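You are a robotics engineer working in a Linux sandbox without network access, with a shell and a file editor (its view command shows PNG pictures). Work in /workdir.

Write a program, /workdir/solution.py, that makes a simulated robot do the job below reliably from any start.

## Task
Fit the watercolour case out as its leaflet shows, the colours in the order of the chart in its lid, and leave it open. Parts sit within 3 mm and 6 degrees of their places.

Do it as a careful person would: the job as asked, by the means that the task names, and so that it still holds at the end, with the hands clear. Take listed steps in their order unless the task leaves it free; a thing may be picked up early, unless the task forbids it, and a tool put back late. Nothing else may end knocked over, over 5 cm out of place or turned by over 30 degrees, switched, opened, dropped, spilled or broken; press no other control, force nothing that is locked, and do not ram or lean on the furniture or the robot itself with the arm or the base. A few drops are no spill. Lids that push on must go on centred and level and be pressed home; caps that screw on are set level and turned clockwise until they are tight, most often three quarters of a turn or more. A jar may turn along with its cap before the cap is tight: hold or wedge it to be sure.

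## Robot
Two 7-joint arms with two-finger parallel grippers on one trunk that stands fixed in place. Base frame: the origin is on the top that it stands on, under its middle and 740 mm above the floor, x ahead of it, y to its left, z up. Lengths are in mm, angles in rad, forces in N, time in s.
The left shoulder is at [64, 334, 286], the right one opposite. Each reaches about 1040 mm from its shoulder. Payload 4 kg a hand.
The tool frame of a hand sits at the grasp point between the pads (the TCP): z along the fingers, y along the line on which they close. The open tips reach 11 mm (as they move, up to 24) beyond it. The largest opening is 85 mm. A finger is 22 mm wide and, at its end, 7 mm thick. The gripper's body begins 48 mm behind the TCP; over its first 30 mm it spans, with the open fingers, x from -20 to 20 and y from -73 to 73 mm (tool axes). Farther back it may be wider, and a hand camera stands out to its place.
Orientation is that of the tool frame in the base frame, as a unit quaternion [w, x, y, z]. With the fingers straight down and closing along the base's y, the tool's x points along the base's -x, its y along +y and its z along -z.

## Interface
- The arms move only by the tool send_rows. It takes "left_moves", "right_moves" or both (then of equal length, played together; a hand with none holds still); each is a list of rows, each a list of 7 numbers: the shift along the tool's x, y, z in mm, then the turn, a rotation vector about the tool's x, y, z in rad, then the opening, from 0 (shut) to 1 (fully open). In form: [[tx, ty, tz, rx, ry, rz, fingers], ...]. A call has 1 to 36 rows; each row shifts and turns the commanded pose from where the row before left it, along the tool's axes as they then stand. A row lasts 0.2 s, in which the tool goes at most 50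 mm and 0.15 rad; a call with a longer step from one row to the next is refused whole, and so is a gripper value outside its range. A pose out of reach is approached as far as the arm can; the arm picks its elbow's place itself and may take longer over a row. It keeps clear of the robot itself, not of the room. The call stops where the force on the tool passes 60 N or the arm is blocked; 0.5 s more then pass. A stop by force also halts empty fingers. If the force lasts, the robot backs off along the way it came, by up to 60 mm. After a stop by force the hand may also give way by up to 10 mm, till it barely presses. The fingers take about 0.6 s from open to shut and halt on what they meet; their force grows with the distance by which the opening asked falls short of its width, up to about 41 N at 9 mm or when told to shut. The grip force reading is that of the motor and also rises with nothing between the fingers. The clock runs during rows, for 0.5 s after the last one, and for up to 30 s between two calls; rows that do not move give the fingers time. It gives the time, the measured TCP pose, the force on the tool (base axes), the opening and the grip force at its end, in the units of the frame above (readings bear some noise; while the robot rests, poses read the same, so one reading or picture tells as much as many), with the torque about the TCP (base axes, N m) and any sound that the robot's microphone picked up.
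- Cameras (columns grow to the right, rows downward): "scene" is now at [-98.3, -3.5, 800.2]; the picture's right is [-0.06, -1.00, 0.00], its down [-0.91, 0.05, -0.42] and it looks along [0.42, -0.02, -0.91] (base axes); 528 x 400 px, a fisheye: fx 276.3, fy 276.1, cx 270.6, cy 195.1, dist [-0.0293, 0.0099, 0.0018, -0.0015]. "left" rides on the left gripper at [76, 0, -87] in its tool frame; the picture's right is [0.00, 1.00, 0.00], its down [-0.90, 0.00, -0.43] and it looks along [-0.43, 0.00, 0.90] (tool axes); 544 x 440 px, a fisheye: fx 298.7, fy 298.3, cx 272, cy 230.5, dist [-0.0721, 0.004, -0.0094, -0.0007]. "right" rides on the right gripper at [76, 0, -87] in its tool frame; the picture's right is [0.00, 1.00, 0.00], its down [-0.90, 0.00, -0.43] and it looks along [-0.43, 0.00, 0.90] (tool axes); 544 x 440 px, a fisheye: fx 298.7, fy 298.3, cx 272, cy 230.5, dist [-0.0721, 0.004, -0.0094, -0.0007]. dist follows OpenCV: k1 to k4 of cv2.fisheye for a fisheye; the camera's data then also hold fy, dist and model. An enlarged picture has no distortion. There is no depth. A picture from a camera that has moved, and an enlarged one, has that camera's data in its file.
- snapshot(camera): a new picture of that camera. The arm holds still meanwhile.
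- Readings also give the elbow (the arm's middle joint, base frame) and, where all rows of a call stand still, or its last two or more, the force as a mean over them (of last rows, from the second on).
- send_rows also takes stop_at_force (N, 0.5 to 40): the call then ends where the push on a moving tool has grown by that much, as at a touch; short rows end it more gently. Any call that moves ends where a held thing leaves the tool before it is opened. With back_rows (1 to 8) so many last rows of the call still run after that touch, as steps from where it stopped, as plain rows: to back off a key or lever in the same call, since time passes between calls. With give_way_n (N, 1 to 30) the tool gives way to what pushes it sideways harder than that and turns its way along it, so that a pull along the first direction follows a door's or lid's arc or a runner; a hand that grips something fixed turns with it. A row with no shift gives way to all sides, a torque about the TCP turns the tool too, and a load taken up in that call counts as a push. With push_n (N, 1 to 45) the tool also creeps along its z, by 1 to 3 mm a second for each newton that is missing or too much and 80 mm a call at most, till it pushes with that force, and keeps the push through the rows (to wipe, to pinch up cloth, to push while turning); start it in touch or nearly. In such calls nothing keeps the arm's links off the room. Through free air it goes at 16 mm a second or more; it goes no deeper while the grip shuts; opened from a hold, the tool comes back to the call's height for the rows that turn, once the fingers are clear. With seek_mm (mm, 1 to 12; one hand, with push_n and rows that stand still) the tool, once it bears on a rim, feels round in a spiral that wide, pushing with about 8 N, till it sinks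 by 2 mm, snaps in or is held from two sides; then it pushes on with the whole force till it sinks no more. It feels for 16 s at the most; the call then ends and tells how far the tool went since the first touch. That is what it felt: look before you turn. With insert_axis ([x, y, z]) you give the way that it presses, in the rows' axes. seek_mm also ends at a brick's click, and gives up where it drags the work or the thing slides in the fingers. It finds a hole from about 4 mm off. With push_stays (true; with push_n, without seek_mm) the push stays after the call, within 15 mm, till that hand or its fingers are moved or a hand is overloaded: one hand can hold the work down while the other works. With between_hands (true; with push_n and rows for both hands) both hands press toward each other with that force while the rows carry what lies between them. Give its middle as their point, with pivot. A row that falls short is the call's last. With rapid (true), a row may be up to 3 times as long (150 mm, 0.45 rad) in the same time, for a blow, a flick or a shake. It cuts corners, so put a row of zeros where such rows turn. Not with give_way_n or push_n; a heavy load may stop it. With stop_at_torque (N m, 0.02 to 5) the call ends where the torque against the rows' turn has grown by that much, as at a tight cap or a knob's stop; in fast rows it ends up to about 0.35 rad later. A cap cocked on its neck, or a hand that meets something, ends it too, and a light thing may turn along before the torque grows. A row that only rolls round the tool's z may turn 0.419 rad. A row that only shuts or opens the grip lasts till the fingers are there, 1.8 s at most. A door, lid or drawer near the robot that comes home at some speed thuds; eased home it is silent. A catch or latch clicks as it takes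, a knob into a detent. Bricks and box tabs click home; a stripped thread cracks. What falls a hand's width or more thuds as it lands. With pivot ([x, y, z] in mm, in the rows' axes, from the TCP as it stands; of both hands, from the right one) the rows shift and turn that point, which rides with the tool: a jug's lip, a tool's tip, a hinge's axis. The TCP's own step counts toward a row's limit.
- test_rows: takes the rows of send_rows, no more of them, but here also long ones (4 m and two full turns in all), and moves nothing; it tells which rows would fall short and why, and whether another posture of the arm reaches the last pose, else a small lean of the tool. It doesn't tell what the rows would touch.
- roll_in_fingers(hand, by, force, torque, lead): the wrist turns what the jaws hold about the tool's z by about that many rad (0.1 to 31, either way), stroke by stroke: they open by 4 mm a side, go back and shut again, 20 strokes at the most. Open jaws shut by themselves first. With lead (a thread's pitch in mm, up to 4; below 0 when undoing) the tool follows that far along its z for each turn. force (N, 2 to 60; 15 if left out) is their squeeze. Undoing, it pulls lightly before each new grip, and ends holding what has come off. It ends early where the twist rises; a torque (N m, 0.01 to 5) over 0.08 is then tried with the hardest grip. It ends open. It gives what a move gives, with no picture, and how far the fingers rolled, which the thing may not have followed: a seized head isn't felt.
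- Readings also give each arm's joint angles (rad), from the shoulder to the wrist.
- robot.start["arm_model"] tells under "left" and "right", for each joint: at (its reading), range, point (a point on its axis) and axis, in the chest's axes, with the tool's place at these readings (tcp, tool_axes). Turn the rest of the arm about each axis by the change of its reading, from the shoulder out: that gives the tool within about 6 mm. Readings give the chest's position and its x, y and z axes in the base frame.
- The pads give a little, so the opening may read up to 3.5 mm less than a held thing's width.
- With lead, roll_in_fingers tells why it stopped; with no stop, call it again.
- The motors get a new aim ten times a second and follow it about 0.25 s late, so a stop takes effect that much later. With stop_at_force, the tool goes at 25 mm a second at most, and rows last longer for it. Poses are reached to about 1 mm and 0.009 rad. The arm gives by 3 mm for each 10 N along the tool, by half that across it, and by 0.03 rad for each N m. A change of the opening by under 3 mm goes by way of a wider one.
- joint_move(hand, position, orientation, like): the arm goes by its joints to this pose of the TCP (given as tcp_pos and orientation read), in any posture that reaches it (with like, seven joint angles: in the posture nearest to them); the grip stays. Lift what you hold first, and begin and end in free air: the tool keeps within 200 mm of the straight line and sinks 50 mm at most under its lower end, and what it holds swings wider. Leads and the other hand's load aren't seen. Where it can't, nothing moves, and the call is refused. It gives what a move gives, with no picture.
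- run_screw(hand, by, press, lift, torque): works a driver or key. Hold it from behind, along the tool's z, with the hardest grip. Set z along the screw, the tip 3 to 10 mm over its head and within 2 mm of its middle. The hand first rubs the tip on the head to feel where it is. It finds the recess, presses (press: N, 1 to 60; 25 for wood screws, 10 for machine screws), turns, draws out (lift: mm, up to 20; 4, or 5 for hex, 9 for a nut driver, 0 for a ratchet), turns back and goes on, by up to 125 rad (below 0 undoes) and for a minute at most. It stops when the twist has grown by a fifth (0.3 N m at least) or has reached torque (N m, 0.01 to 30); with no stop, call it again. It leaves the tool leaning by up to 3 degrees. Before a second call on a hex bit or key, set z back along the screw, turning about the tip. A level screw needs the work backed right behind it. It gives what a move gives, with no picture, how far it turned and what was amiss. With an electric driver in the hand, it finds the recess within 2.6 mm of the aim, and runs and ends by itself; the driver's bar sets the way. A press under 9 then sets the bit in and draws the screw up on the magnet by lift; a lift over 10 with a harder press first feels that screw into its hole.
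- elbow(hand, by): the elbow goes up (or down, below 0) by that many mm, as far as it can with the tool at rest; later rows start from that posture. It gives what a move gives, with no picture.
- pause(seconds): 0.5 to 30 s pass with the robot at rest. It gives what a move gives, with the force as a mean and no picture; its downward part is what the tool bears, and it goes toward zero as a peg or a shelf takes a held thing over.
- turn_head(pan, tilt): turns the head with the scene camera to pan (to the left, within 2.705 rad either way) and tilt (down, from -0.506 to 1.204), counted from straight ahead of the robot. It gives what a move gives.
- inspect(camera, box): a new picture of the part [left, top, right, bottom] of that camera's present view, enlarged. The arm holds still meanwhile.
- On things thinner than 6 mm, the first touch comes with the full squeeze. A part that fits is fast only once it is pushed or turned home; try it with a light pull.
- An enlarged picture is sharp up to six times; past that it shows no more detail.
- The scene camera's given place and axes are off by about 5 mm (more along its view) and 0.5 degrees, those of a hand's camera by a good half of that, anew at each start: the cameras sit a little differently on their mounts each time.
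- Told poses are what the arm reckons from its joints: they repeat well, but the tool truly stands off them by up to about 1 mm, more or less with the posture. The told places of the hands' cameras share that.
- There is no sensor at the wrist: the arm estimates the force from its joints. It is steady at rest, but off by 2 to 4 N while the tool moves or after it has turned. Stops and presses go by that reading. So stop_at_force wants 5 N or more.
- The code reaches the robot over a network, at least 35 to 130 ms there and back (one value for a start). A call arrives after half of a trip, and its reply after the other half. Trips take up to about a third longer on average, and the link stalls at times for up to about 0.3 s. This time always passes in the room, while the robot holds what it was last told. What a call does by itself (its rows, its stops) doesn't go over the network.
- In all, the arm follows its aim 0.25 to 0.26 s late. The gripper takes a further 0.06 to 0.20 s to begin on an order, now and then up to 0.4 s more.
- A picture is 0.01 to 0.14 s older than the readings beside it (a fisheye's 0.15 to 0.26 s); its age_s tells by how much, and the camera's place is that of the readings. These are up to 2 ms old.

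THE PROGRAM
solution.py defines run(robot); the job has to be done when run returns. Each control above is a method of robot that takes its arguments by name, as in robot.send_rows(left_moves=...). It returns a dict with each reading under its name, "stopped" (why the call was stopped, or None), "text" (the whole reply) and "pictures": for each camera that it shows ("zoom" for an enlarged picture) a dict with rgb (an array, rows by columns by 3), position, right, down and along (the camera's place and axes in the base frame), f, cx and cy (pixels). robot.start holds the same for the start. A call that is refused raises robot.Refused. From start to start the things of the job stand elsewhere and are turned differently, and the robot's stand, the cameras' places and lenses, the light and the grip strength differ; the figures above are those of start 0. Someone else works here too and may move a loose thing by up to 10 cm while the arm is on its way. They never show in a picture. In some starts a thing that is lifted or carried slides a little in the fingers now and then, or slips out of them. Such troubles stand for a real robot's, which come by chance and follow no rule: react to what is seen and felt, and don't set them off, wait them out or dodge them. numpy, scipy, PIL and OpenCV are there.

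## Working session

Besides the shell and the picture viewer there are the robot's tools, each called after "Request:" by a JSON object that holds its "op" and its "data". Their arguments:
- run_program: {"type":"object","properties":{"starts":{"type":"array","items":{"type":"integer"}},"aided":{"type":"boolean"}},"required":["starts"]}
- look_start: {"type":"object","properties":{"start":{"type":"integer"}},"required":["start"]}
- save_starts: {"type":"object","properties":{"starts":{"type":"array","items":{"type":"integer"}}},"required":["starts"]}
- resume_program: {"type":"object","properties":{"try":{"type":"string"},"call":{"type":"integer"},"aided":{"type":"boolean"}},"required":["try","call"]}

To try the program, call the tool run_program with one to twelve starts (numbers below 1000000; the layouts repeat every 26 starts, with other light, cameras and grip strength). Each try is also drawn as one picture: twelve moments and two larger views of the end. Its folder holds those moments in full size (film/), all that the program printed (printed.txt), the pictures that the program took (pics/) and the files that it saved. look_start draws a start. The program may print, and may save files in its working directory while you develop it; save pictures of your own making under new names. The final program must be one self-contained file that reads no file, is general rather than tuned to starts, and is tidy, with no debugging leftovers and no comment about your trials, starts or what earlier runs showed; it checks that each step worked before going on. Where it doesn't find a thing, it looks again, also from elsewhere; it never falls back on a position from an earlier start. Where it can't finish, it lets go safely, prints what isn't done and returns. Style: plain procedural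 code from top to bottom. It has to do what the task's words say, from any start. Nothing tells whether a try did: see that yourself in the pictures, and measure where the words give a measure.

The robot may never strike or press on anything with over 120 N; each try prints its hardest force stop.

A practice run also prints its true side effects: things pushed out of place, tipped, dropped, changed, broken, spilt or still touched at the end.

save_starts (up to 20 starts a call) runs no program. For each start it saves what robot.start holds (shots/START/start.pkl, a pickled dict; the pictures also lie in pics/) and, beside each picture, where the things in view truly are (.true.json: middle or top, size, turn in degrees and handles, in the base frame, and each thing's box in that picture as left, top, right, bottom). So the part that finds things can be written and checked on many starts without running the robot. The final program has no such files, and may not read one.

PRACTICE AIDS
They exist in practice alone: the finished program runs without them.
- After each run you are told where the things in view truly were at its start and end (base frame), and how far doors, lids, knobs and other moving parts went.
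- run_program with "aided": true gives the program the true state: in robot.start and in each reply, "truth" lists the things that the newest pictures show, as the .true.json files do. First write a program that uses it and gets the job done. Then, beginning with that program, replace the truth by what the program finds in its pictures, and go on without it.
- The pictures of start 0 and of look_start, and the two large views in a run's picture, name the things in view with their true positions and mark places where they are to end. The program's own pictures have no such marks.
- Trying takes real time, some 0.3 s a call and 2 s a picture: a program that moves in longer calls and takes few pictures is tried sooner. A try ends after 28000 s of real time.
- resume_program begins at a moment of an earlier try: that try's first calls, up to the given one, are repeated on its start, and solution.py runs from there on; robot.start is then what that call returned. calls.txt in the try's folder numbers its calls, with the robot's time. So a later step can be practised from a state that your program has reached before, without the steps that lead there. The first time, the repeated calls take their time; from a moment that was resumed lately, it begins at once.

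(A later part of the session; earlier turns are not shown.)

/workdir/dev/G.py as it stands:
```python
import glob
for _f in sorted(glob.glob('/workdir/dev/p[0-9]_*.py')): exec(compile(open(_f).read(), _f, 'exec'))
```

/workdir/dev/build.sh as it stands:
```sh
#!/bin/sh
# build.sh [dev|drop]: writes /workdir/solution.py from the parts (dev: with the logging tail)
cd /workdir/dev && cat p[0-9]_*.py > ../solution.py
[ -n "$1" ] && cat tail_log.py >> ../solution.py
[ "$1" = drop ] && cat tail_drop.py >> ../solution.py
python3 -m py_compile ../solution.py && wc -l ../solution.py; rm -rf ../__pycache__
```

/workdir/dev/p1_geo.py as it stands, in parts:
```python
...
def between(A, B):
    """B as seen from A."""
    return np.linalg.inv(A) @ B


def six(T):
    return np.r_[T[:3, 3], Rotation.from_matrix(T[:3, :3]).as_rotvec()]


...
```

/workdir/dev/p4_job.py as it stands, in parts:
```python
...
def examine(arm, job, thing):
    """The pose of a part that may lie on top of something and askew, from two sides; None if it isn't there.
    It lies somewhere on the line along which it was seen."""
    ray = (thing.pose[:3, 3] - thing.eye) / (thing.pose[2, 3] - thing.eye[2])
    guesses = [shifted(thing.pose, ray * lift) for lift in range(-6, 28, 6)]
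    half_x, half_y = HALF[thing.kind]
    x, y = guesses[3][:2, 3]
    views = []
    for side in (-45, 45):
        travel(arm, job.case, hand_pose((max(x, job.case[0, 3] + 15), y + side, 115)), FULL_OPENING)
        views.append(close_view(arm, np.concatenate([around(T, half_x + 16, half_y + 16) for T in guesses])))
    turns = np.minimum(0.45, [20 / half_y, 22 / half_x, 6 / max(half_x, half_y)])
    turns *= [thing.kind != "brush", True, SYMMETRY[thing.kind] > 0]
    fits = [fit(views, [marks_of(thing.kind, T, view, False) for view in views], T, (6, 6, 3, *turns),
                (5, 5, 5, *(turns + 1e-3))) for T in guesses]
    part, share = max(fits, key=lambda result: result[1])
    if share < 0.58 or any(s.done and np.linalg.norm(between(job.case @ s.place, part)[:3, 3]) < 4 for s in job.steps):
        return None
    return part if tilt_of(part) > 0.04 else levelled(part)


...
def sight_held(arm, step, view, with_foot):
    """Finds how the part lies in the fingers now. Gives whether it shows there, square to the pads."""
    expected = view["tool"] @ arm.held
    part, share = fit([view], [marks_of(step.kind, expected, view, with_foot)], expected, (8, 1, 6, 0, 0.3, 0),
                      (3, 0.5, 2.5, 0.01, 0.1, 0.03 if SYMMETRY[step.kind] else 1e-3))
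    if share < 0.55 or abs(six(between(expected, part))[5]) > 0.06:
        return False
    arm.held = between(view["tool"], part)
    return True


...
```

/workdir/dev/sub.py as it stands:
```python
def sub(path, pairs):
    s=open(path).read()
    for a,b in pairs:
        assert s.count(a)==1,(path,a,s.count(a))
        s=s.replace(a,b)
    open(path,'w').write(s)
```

```bash
cd /workdir/dev; python3 stats.py 033 | cut -c1-250; sed -n '/^well grip/,/^brush grip/p' ../runs/033_start20707/trace.txt | cut -c1-180; sed -n '/^well grip/,/^brush grip/p' ../runs/033_start20505/trace.txt | cut -c1-180
```

```text
033_start20101 HELD front rail #17 [-0.06  0.48 -2.99 -0.14  0.14  0.33]
033_start20202 HELD colour 2 of the chart #34 [-1.18 -0.2  -1.7  -0.12  1.05 -0.05]; HELD colour 3 of the chart #39 [ 1.12 -0.28  1.56 -0.07 -0.82  0.06]; HELD colour 4 of the chart #47 [-1.12 -0.21 -0.28 -0.06  0.8  -0.05]; HELD colour 6 of the char
033_start20303 
033_start20404 HELD brush #99 [ 0.7  -0.24 -1.44  0.   -1.64 -0.29]
033_start20505 HELD rail by the hinge #11 [-0.14 -0.36 -3.19 -0.29  0.35  0.05]; survey
033_start20606 
033_start20707 HELD colour 4 of the chart #47 [ 0.37  0.18  1.17  0.02 -0.19  0.1 ]; HELD colour 4 of the chart #50 [-0.91  0.15 -1.21  0.01  0.99  0.1 ]; HELD brush #99 [ 0.1   0.19 -0.79 -0.   -2.44 -1.23]
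033_start20808 HELD brush #99 [-0.1   0.07 -1.31  0.   -2.72 -0.24]
033_start20909 HELD colour 1 of the chart #23 [ 0.37 -0.15  3.23 -0.05  0.7  -0.03]; HELD brush #99 [ 0.26 -0.08 -1.18 -0.   -1.34 -0.15]
033_start21010 HELD brush #99 [ 0.03 -0.04 -1.04  0.   -1.88  0.01]
033_start21111 HELD brush #99 [ 0.53  0.25 -1.02  0.   -1.64  0.02]
033_start21212 
calibrate_camera-       n= 12 share min 0.86 (033_start20202#0) med 0.88 mean [ 0.16 -0.66  1.03 -0.02 -0.06  0.05] max [3.73 5.11 6.08 0.25 0.15 0.24]
case_in         -       n= 13 share min 0.85 (033_start20505#94) med 0.90 mean [-0.34  0.23 -0.65  0.06 -0.11  0.09] max [0.95 0.83 1.03 0.12 0.34 0.43]
examine         -       n= 72 share min 0.18 (033_start20404#9) med 0.64 mean [ 0.97 -1.13 -4.69  1.06  0.12 -0.36] max [11.98 10.03 16.42 16.65 14.43  3.53]
examine         well    n=  6 share min 0.28 (033_start20505#100) med 0.90 mean [ 0.8  -1.27 -4.48 -0.96 -2.    0.  ] max [ 4.67  4.72 11.83  5.24  7.06  0.  ]
over_block      brush   n= 96 share min 0.85 (033_start20202#117) med 0.99 mean [ 0.42 -0.21  0.81 -0.11 -0.24  0.08] max [1.32 1.24 1.41 0.55 0.93 0.74]
over_brush      brush   n= 12 share min 0.75 (033_start20202#132) med 0.80 mean [ 0.2   0.59  1.05 -0.03 -0.78 -0.02] max [1.04 0.97 1.55 0.08 1.29 0.25]
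over_dipper     brush   n= 12 share min 0.84 (033_start21010#128) med 0.87 mean [ 0.06 -0.06  0.3   0.07  0.44  0.  ] max [0.35 0.4  0.63 0.28 1.   0.  ]
over_well       brush   n= 12 share min 0.82 (033_start20202#130) med 0.91 mean [ 0.35 -0.12  0.26 -0.17  0.22  0.  ] max [0.68 0.49 0.54 0.34 0.39 0.  ]
read_chart      -       n= 12 share min 0.96 (033_start20202#3) med 1.00 mean [ 0.25 -0.25 -0.18 -0.06 -0.    0.  ] max [2.09 0.62 1.24 0.18 0.52 0.08]
sight_held      brush   n= 12 share min 0.71 (033_start20707#99) med 0.93 mean [ 0.14 -0.1  -0.78  0.   -1.43 -0.17] max [0.7  0.49 1.44 0.01 2.72 1.23]
sight_held      colour  n=192 share min 0.63 (033_start20202#23) med 0.89 mean [-0.09  0.01 -0.13 -0.03  0.25 -0.01] max [1.18 0.82 3.23 0.18 1.05 0.63]
sight_held      dipper  n= 24 share min 0.80 (033_start21111#89) med 0.86 mean [-0.09  0.09  0.03  0.03  0.32  0.  ] max [0.93 0.89 0.49 0.27 0.79 0.  ]
sight_held      rail    n= 48 share min 0.61 (033_start20202#17) med 0.86 mean [ 0.02 -0.01 -0.15 -0.02 -0.02  0.03] max [0.8  0.88 3.19 0.29 0.8  0.33]
sight_held      well    n= 24 share min 0.79 (033_start20202#95) med 0.86 mean [-0.04  0.02  0.07 -0.03  0.26  0.  ] max [0.59 0.7  0.42 0.23 1.41 0.  ]
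sight_part      brush   n= 12 share min 0.87 (033_start20707#98) med 0.93 mean [-0.26 -0.71 -0.35  0.    0.    0.41] max [1.71 1.96 1.19 0.   0.07 0.78]
sight_part      colour  n= 96 share min 0.89 (033_start20303#78) med 0.93 mean [ 0.22  0.03  0.11 -0.   -0.06  2.06] max [3.   3.46 0.53 0.02 0.14 6.2 ]
sight_part      dipper  n= 12 share min 0.88 (033_start20303#86) med 0.91 mean [-1.09  0.33 -0.06  0.01  0.21  0.  ] max [2.34 3.98 0.78 0.05 0.34 0.  ]
sight_part      rail    n= 24 share min 0.84 (033_start20303#16) med 0.87 mean [ 1.13 -0.15 -0.08 -0.06 -0.09  0.07] max [3.16 1.62 0.52 0.24 0.45 1.75]
sight_part      well    n= 13 share min 0.83 (033_start20404#92) med 0.86 mean [ 0.1  -0.54 -0.01 -0.01  0.03  0.  ] max [1.82 3.79 0.84 0.06 0.1  0.  ]
sight_place     brush   n=252 share min 0.53 (033_start20101#110) med 0.78 mean [-0.01 -0.02  0.01 -0.01  0.01  0.01] max [1.63 1.13 0.08 0.34 0.34 0.79]
sight_place     colour  n=384 share min 0.58 (033_start20606#25) med 0.75 mean [ 0.03  0.03  0.01 -0.01 -0.04  0.01] max [1.19 1.38 0.1  0.33 0.26 0.87]
sight_place     dipper  n= 24 share min 0.70 (033_start20101#90) med 0.79 mean [-0.    0.03  0.   -0.04 -0.05 -0.05] max [1.14 0.69 0.   0.31 0.12 0.33]
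sight_place     rail    n= 48 share min 0.64 (033_start20707#20) med 0.93 mean [-0.    0.14  0.08 -0.03 -0.05 -0.09] max [2.79 2.42 1.12 0.16 0.37 0.51]
sight_place     well    n= 24 share min 0.65 (033_start20303#96) med 0.84 mean [-0.02 -0.06  0.    0.02  0.06  0.02] max [0.39 0.59 0.   0.08 0.18 0.2 ]
sits_in_place   brush   n= 12 share min 0.71 (033_start20202#102) med 0.81 mean [ 0.2   0.64  1.06 -0.03 -0.8   0.01] max [1.05 0.95 1.57 0.07 1.3  0.28]
sits_in_place   colour  n= 96 share min 0.83 (033_start20202#61) med 0.99 mean [ 0.4  -0.56  0.8  -0.1  -0.32  0.12] max [1.04 1.11 1.32 0.43 1.54 0.81]
sits_in_place   dipper  n= 12 share min 0.82 (033_start20202#91) med 0.86 mean [ 0.16 -0.04  0.31  0.07  0.38  0.  ] max [0.3  0.47 0.57 0.26 0.72 0.  ]
sits_in_place   rail    n= 24 share min 0.81 (033_start20202#21) med 0.85 mean [ 0.25 -0.06  0.23 -0.07 -0.18  0.16] max [0.7  0.96 0.51 0.22 0.8  0.49]
sits_in_place   well    n= 12 share min 0.82 (033_start20202#97) med 0.90 mean [ 0.36 -0.23  0.24 -0.16  0.21  0.  ] max [0.72 0.53 0.71 0.36 0.35 0.  ]
well grip yaw 90 lean 0.07 off 0.0
   fit#92 sight_part share 0.87 d [ 0.08 -1.83 -0.09 -0.02  0.07  0.  ]
  part [ 231.25 -110.7    26.91   90.01    0.08]
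   settle [-0.01 -0.28 -0.02] 0.0013 F [ 1.6  1.6 -2.8]
   move lower t 306.5 stopped None guard tcp [ 231.2 -108.5   39.1] F [-1.3  1.9  1.2] w 60.1 []
   lowered to 39.1 short by 0.0
   move pick t 307.6 stopped None  tcp [ 231.2 -108.5   39.3] F [-0.8  1.8  2.6] w 52.0 []
   fit#93 sight_held share 0.86 d [ 0.22 -0.    0.11 -0.15  0.52  0.  ]
   fit#94 sight_place share 0.78 d [-0.08  0.21 -0.    0.01  0.14  0.07]
  place [ 350.63 -199.16   32.61   89.81    0.  ]
   move lower t 314.4 stopped None guard tcp [ 351.1 -197.4   54.2] F [-0.6 -0.3 -0.5] w 51.6 []
   lowered to 54.4 short by -0.2
   settle [-0.3   0.24  0.5 ] -0.0037 F [-0.6  0.1  0.2]
   move lower t 317.4 stopped None guard tcp [ 351.2 -197.1   45.4] F [ 0.7 -0.8  3.2] w 51.6 []
   lowered to 43.4 short by 2.0
   fit#95 sight_held share 0.85 d [ 0.35  0.03  0.15 -0.01  0.32 -0.  ]
   down [0.4 0.8 0.7 0.6]
   move let_go t 319.4 stopped None  tcp [ 351.1 -197.1   45.4] F [0.  0.1 0.3] w 56.8 []
  set_in True
   fit#96 sight_place share 0.74 d [ 0.2  -0.15 -0.    0.01  0.13 -0.04]
  place [ 350.91 -199.34   32.61   89.77    0.  ]
   fit#97 sits_in_place share 0.88 d [ 0.72 -0.23  0.39 -0.13  0.32  0.  ]
  sits well True
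brush grip yaw 90 lean -0.07 off 0.0
well grip yaw 90 lean 0.07 off 0.0
   fit#92 sight_part share 0.87 d [-0.63  0.93  0.32 -0.06  0.09 -0.  ]
  part [ 230.44 -160.7    27.32   90.01    0.11]
   settle [-0.26 -0.31  0.59] 0.0045 F [ 0.3 -0.3 -0.2]
   move lower t 300.1 stopped None guard tcp [ 231.2 -158.5   39.5] F [-0.6 -0.5  1.1] w 60.1 []
   lowered to 39.5 short by 0.0
   move pick t 301.3 stopped None  tcp [ 231.2 -158.5   39.7] F [-0.4 -0.3  1.6] w 51.9 []
   move travel t 305.1 stopped stopped in row 8 (right hand): the held thing left the tool; the comma  tcp [ 349.9 -237.7   77.9] F [-0.1 -0.2 -0.7] w 42.1 []
  set_in False
   fit#94 case_in share 0.85 d [-0.11  0.52 -0.24  0.    0.05  0.23]
   fit#95 examine share 0.90 d [ 2.24  0.77  6.15 -0.02 -0.08  0.  ]
   fit#96 examine share 0.90 d [ 0.82  0.21  0.16 -0.02 -0.08  0.  ]
   fit#97 examine share 0.90 d [-0.6  -0.36 -5.84 -0.02 -0.09  0.  ]
   fit#98 examine share 0.90 d [ -2.03  -0.92 -11.83  -0.02  -0.09  -0.  ]
   fit#99 examine share 0.38 d [ -0.31  -2.63 -10.8   -0.46  -4.63  -0.  ]
   fit#100 examine share 0.28 d [ 4.67 -4.72 -4.74 -5.24 -7.06 -0.  ]
SURVEY 0 [ 316.33 -328.23   21.55   -0.43    0.  ] [[336, -168, 27], [234, -544, 23]]
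well grip yaw 90 lean -0.0 off 0.0
   fit#101 sight_part share 0.89 d [-0.23 -0.38 -0.1  -0.01  0.1   0.  ]
  part [ 336.08 -167.8    27.05   90.01    0.1 ]
   settle [ 0.08 -0.12  0.46] -0.0 F [-0.1  0.9  0.1]
   move lower t 329.9 stopped None guard tcp [ 335.9 -167.7   39.5] F [ 0.7 -0.4  0. ] w 60.5 []
   lowered to 38.9 short by 0.6
   move pick t 331.3 stopped None  tcp [ 335.9 -167.8   39.6] F [ 0.7 -0.7  0.7] w 51.9 []
   fit#102 sight_held share 0.86 d [-0.13  0.21 -0.36  0.11  0.52 -0.  ]
   fit#103 sight_place share 0.96 d [ 0.39 -0.59 -0.   -0.06  0.03 -0.08]
  place [ 352.54 -249.12   32.55   89.49    0.  ]
   move lower t 337.8 stopped None guard tcp [ 353.1 -248.9   54.6] F [ 0.3 -0.2  0.8] w 51.9 []
   lowered to 55.0 short by -0.4
   settle [ 0.01 -0.33  0.26] 0.0019 F [ 0.9 -0.9  0.7]
   move lower t 343.3 stopped None guard tcp [ 352.6 -248.8   45.8] F [0.4 1.9 1.8] w 51.9 []
   lowered to 44.0 short by 1.8
   fit#104 sight_held share 0.86 d [ 0.18 -0.    0.2   0.01  0.42  0.  ]
   down [1.  1.2 1.1 1.2]
   move let_go t 345.2 stopped None  tcp [ 352.4 -249.    46.4] F [ 0.1  0.3 -1.4] w 56.9 []
  set_in True
   fit#105 sight_place share 0.86 d [-0.31  0.11 -0.    0.05 -0.09  0.  ]
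  place [ 352.21 -249.02   32.55   89.49    0.  ]
   fit#106 sits_in_place share 0.89 d [ 0.61 -0.34  0.26  0.01  0.27 -0.  ]
  sits well True
brush grip yaw 90 lean -0.07 off 0.0
```

```bash
cd /workdir/dev; grep -E "calibrate|sight_held|down|grip yaw" ../runs/033_start20202/trace.txt | cut -c1-120 | head -50; cat show.py; python3 show.py 033_start20202 0 17 23 34
```

```text
   fit#0 calibrate_camera share 0.86 d [ 1.88 -1.74 -2.67 -0.14 -0.08  0.18]
rail by the hinge grip yaw 0 lean 0.07 off 0.0
   fit#11 sight_held share 0.78 d [-0.47 -0.29  0.06  0.17  0.17  0.17]
   fit#13 sight_held share 0.84 d [ 0.   -0.02 -0.01  0.13 -0.   -0.1 ]
   down [0.9 1.2 1.  1.1]
front rail grip yaw 0 lean -0.0 off 0.0
   fit#17 sight_held share 0.61 d [-0.08  0.21 -0.02 -0.05  0.8   0.  ]
   fit#19 sight_held share 0.84 d [ 0.18 -0.04 -0.02 -0.02 -0.68  0.05]
   down [0.6 0.1 0.2 0.4]
colour 1 of the chart grip yaw 91 lean -0.0 off 0.0
   fit#23 sight_held share 0.63 d [-0.09 -0.05 -0.55 -0.01  0.89  0.43]
   fit#26 sight_held share 0.88 d [-0.14  0.01 -0.41 -0.05 -0.14  0.05]
   down [-0.5 -0.5 -0.3 -0.7]
colour 2 of the chart grip yaw 91 lean -0.0 off 0.0
   fit#31 sight_held share 0.72 d [ 0.51 -0.35  0.59 -0.05 -0.35  0.5 ]
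   fit#34 sight_held share 0.85 d [-1.18 -0.2  -1.7  -0.12  1.05 -0.05]
   down [-0.1  0.4  0.8 -0.5]
colour 3 of the chart grip yaw 85 lean -0.0 off 0.0
   fit#39 sight_held share 0.79 d [ 1.12 -0.28  1.56 -0.07 -0.82  0.06]
   fit#42 sight_held share 0.85 d [ 0.02 -0.01 -0.07 -0.02  0.05 -0.11]
   down [2.8 2.8 3.9 1.7]
colour 4 of the chart grip yaw 91 lean -0.0 off 0.0
   fit#47 sight_held share 0.85 d [-1.12 -0.21 -0.28 -0.06  0.8  -0.05]
   fit#50 sight_held share 0.78 d [-0.32  0.01 -0.51 -0.09  0.11 -0.21]
   down [ 0.3  0.5  1.3 -0.5]
colour 5 of the chart grip yaw 91 lean -0.0 off 0.0
   fit#55 sight_held share 0.73 d [-0.61  0.08 -0.91 -0.09  0.41 -0.12]
   fit#58 sight_held share 0.79 d [-0.29  0.02 -0.49 -0.08  0.21 -0.08]
   down [-0.6 -0.3 -0.5 -0.5]
colour 6 of the chart grip yaw 85 lean -0.0 off 0.0
   fit#63 sight_held share 0.79 d [ 0.87  0.3   1.06  0.02 -0.51 -0.08]
   fit#66 sight_held share 0.78 d [-0.03 -0.   -0.04 -0.   -0.07 -0.05]
   down [1.7 1.7 1.7 1.8]
colour 7 of the chart grip yaw 91 lean -0.0 off 0.0
   fit#71 sight_held share 0.81 d [-0.42 -0.29 -0.41 -0.13  0.17 -0.25]
   fit#74 sight_held share 0.89 d [-0.51 -0.02 -0.57  0.02  0.74  0.19]
   down [-0.6 -0.2 -0.4 -0.4]
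colour 8 of the chart grip yaw 91 lean -0.0 off 0.0
   fit#79 sight_held share 0.71 d [-0.88  0.09 -0.21 -0.04  0.52 -0.04]
   fit#82 sight_held share 0.81 d [-0.32  0.01 -0.48  0.02  0.48  0.06]
   down [-0.4 -0.3 -0.4 -0.3]
dipper grip yaw 0 lean 0.07 off 0.0
   fit#87 sight_held share 0.82 d [-0.27  0.07 -0.33  0.27  0.34  0.  ]
   fit#89 sight_held share 0.83 d [ 0.22  0.01  0.06  0.05  0.79 -0.  ]
   down [0.2 0.8 0.5 0.5]
well grip yaw 90 lean 0.07 off 0.0
   fit#93 sight_held share 0.80 d [-0.36  0.03 -0.02  0.12  0.44  0.  ]
   fit#95 sight_held share 0.79 d [0.22 0.02 0.13 0.01 0.35 0.  ]
   down [0.6 1.  0.8 0.8]
brush grip yaw 90 lean -0.07 off 0.0
"""show.py RUN fit#... : overlays of logged fits -> /tmp/m.png"""
import sys; sys.path.insert(0,'/workdir/dev')
from tools import *
import G
L=pickle.load(open(f'/workdir/runs/{sys.argv[1]}/log.pkl','rb'))
ims=[];lab=[]
for a in sys.argv[2:]:
    raw=a.endswith('r'); ids=[int(x) for x in a.rstrip('r').split('+')]
    e=L[ids[0]]
    if e['who']=='above':
        for v in e['views']: ims.append(flip(bgr(v))); lab.append(a)
        continue
    im=bgr(e['views'][0]).copy()
    for k,col in zip(ids,((0,255,0),(255,255,0),(255,0,255))):
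        e=L[k]
        if not raw:
            for v,m in zip(e['views'],e['models']): overlay(G,v,m,e['T'],im,col)
    ims.append(flip(im)); lab.append(f"{a} {e['who']} {e['share']:.2f}")
sheet(ims,min(3,len(ims)),labels=lab)
```

View /tmp/m.png

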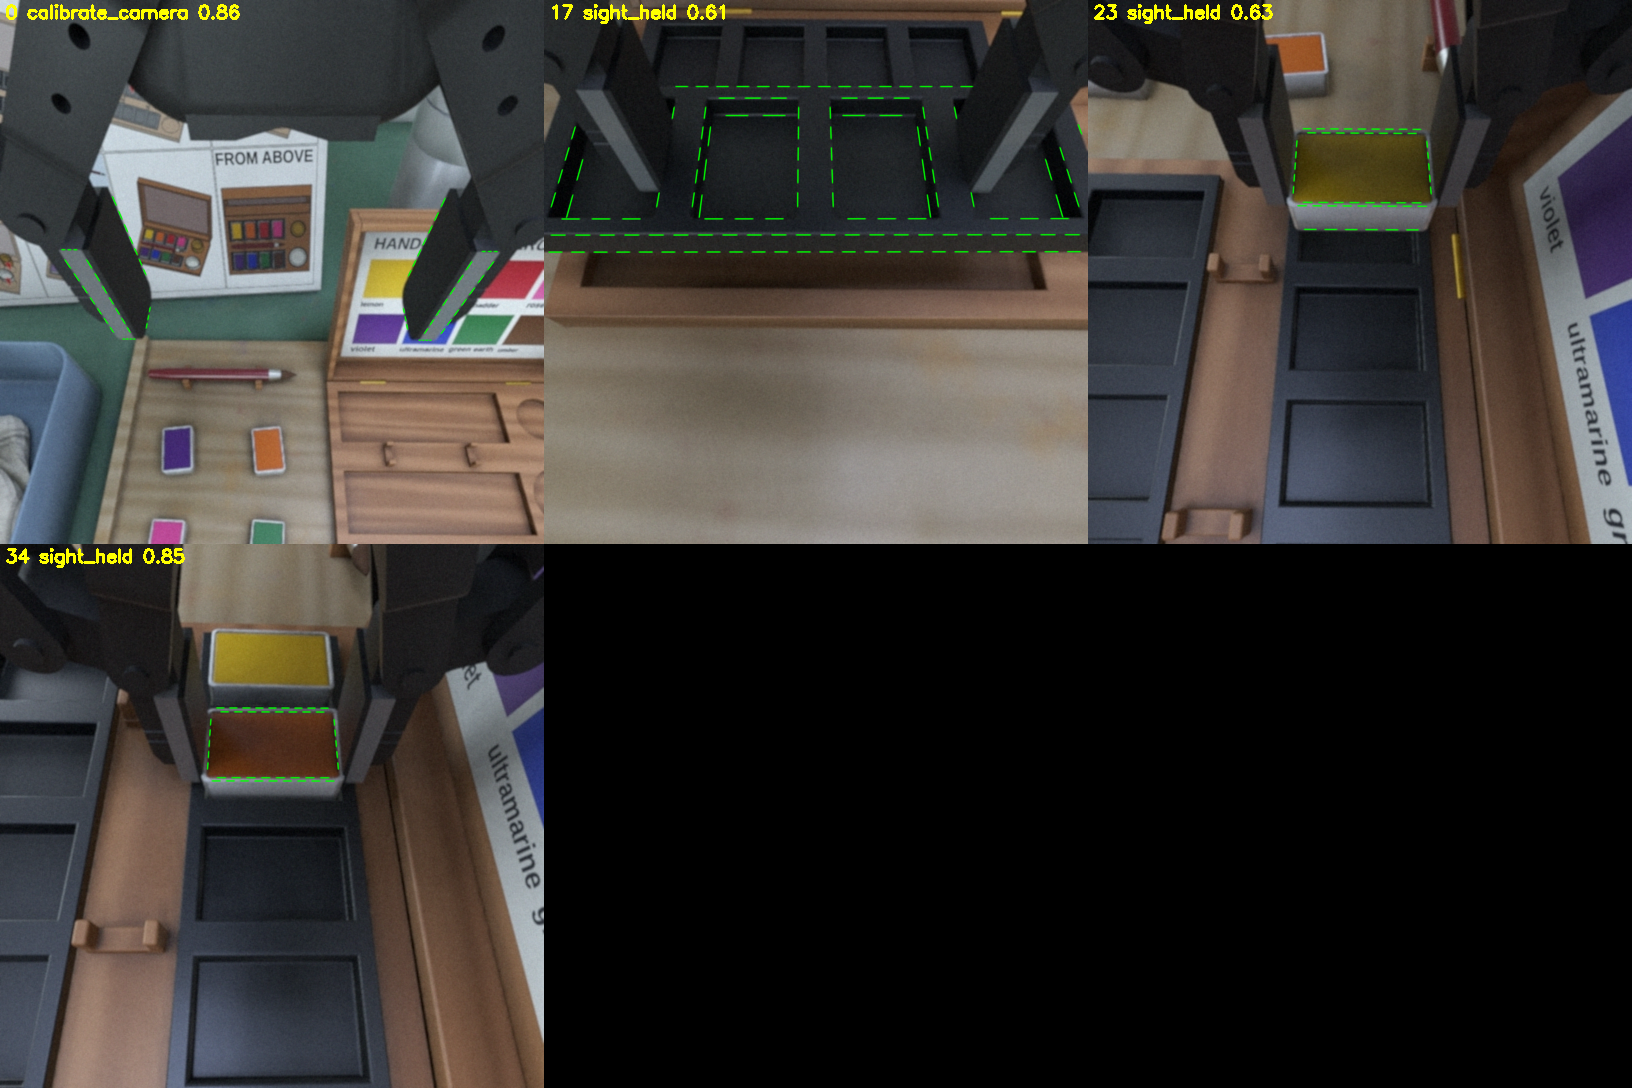

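```bash
cd /workdir/dev; cat > t_tails.py <<'E'
import sys,re,glob,collections,numpy as np
S=collections.defaultdict(dict)
for pre in sys.argv[1:]:
  for d in sorted(glob.glob(f'/workdir/runs/{pre}_*')):
    kind='-'; ex=[]
    for l in open(d+'/trace.txt'):
        if 'grip yaw' in l:
            name=l.split(' grip')[0]; kind=next(k for k in ('rail','colour','dipper','well','brush') if k in name)
        m=re.match(r'\s+fit#(\d+) (\w+) share ([\d.]+)',l)
        if m and m[2]=='examine':
            ex.append(float(m[3]))
            if len(ex)==6: k=('examine','-'); S[k][d]=min(S[k].get(d,9),max(ex)); ex=[]
        elif m:
            k=(m[2],kind if m[2] not in('case_in',) else '-'); S[k][d]=min(S[k].get(d,9),float(m[3]))
for k,v in sorted(S.items()):
    o=sorted(v.items(),key=lambda x:x[1])
    print(f'{k[0]:17s}{k[1]:7s} n={len(v)}',[x[1] for x in o[:8]],'med',np.median([x[1] for x in o]),o[0][0].split('/')[-1])
E
python3 t_tails.py 028 030 032 033
```

```text
calibrate_camera -       n=42 [0.85, 0.85, 0.86, 0.86, 0.86, 0.86, 0.86, 0.86] med 0.885 030_start39
case_in          -       n=42 [0.8, 0.81, 0.81, 0.83, 0.84, 0.84, 0.84, 0.85] med 0.9 030_start41
examine          -       n=42 [0.43, 0.63, 0.65, 0.65, 0.66, 0.67, 0.69, 0.69] med 0.74 028_start32
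over_block       brush   n=42 [0.57, 0.67, 0.71, 0.76, 0.8, 0.82, 0.85, 0.89] med 0.94 028_start29
over_brush       brush   n=42 [0.53, 0.55, 0.61, 0.65, 0.66, 0.75, 0.75, 0.75] med 0.81 028_start31
over_dipper      brush   n=42 [0.65, 0.69, 0.71, 0.77, 0.79, 0.79, 0.79, 0.81] med 0.86 028_start29
over_well        brush   n=42 [0.82, 0.82, 0.84, 0.86, 0.87, 0.87, 0.88, 0.88] med 0.9 028_start28
read_chart       -       n=42 [0.96, 0.99, 0.99, 0.99, 0.99, 0.99, 0.99, 0.99] med 1.0 033_start20202
sight_held       brush   n=42 [0.71, 0.76, 0.79, 0.84, 0.86, 0.88, 0.89, 0.89] med 0.935 033_start20707
sight_held       colour  n=42 [0.63, 0.69, 0.71, 0.74, 0.74, 0.75, 0.76, 0.78] med 0.83 033_start20202
sight_held       dipper  n=42 [0.75, 0.78, 0.79, 0.79, 0.79, 0.8, 0.81, 0.81] med 0.84 030_start41
sight_held       rail    n=42 [0.61, 0.63, 0.65, 0.66, 0.66, 0.67, 0.67, 0.67] med 0.72 033_start20202
sight_held       well    n=42 [0.78, 0.79, 0.8, 0.83, 0.84, 0.84, 0.85, 0.85] med 0.87 030_start34
sight_part       brush   n=42 [0.87, 0.88, 0.89, 0.9, 0.91, 0.91, 0.91, 0.91] med 0.93 033_start20707
sight_part       colour  n=42 [0.05, 0.88, 0.89, 0.9, 0.9, 0.9, 0.9, 0.9] med 0.91 028_start32
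sight_part       dipper  n=42 [0.87, 0.88, 0.89, 0.89, 0.89, 0.89, 0.9, 0.9] med 0.91 028_start29
sight_part       rail    n=42 [0.11, 0.44, 0.47, 0.62, 0.83, 0.84, 0.84, 0.84] med 0.86 030_start37
sight_part       well    n=42 [0.04, 0.81, 0.82, 0.83, 0.83, 0.83, 0.84, 0.84] med 0.86 030_start41
sight_place      brush   n=42 [0.53, 0.54, 0.54, 0.54, 0.55, 0.55, 0.56, 0.56] med 0.625 033_start20101
sight_place      colour  n=42 [0.55, 0.58, 0.58, 0.58, 0.58, 0.58, 0.59, 0.6] med 0.63 030_start43
sight_place      dipper  n=42 [0.7, 0.7, 0.71, 0.74, 0.74, 0.74, 0.75, 0.75] med 0.785 028_start28
sight_place      rail    n=42 [0.62, 0.63, 0.64, 0.66, 0.67, 0.68, 0.69, 0.69] med 0.745 032_start2047
sight_place      well    n=42 [0.57, 0.65, 0.66, 0.66, 0.68, 0.69, 0.7, 0.71] med 0.805 030_start41
sits_in_place    brush   n=42 [0.71, 0.75, 0.76, 0.78, 0.78, 0.78, 0.79, 0.8] med 0.825 033_start20202
sits_in_place    colour  n=42 [0.83, 0.93, 0.94, 0.94, 0.94, 0.94, 0.95, 0.95] med 0.975 033_start20202
sits_in_place    dipper  n=42 [0.75, 0.8, 0.81, 0.81, 0.82, 0.82, 0.83, 0.84] med 0.86 030_start34
sits_in_place    rail    n=42 [0.81, 0.82, 0.82, 0.82, 0.82, 0.82, 0.83, 0.83] med 0.84 033_start20202
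sits_in_place    well    n=42 [0.81, 0.82, 0.84, 0.85, 0.86, 0.88, 0.88, 0.88] med 0.9 030_start34
```

```bash
cd /workdir/dev; cat > t_ex.py <<'E'
import sys,re,glob
for d in sorted(glob.glob('/workdir/runs/0[23]*')):
    try: L=open(d+'/trace.txt').read().splitlines()
    except Exception: continue
    ex=[]; out=[]
    for l in L:
        m=re.match(r'\s+fit#(\d+) examine share ([\d.]+)',l)
        if m:
            ex.append(float(m[2]))
            if len(ex)==6:
                if max(ex)<0.66: out.append(f'#{int(m[1])-5}:{max(ex)}')
                ex=[]
    if out: print(d.split('/')[-1],*out)
E
python3 t_ex.py
```

```text
026_start5 #5:0.63 #25:0.62 #41:0.63 #51:0.63 #213:0.56
027_start1 #61:0.37 #67:0.37 #73:0.36 #82:0.36 #88:0.39 #94:0.31 #113:0.39 #119:0.4
027_start4 #203:0.63
027_start6 #163:0.62
027_start7 #163:0.61
027_start8 #5:0.61 #183:0.53 #192:0.59 #202:0.45 #211:0.6
028_start32 #87:0.44 #93:0.43
029_start32 #4:0.62
031_start2 #55:0.34 #61:0.39 #67:0.35 #76:0.41 #82:0.36 #91:0.4 #97:0.38 #103:0.32 #112:0.39 #118:0.4 #124:0.35 #133:0.37 #139:0.35 #145:0.31
031_start9 #5:0.65 #173:0.64
032_start1046 #4:0.65
033_start20101 #4:0.65
033_start20303 #4:0.63
```

```bash
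cd /workdir/dev; cat > _e.py <<'E'
from sub import sub
sub('p4_job.py',[("if share < 0.58 or any(","if share < 0.52 or any("),
                 ("if share < 0.55 or abs(six(between(expected, part))[5])","if share < 0.5 or abs(six(between(expected, part))[5])")])
print('ok')
E
python3 _e.py; grep -n -i "left the\|seek" ../runs/033_start20505/calls.txt | cut -c1-250 | head; sed -n '1,12p' ../runs/033_start20505/calls.txt | cut -c1-200; grep -n "30[0-6]\.[0-9] s\|30[0-6]\.[0-9]" ../runs/033_start20505/calls.txt | cut -c1-220| head -8; ls ../runs/033_start20505/pics | head -5; ls ../runs/033_start20505/pics | wc -l
```

```text
ok
1 3.2 s send_rows
2 8.9 s send_rows
3 9.0 s inspect
4 10.1 s send_rows
5 10.1 s inspect
6 11.9 s send_rows
7 12.0 s inspect
8 13.8 s send_rows
9 13.9 s inspect
10 18.5 s send_rows
11 18.6 s inspect
12 23.2 s send_rows
251:251 300.1 s send_rows
252:252 301.3 s send_rows
253:253 302.9 s send_rows
254:254 305.1 s send_rows
255:255 305.1 s inspect
000_left.json
000_left.png
000_right.json
000_right.png
000_scene.json
158
```

```bash
cd /workdir/dev; ./build.sh dev; mkdir -p ../keep/v034; cp p*.py ../keep/v034/
```

```text
1104 ../solution.py
```

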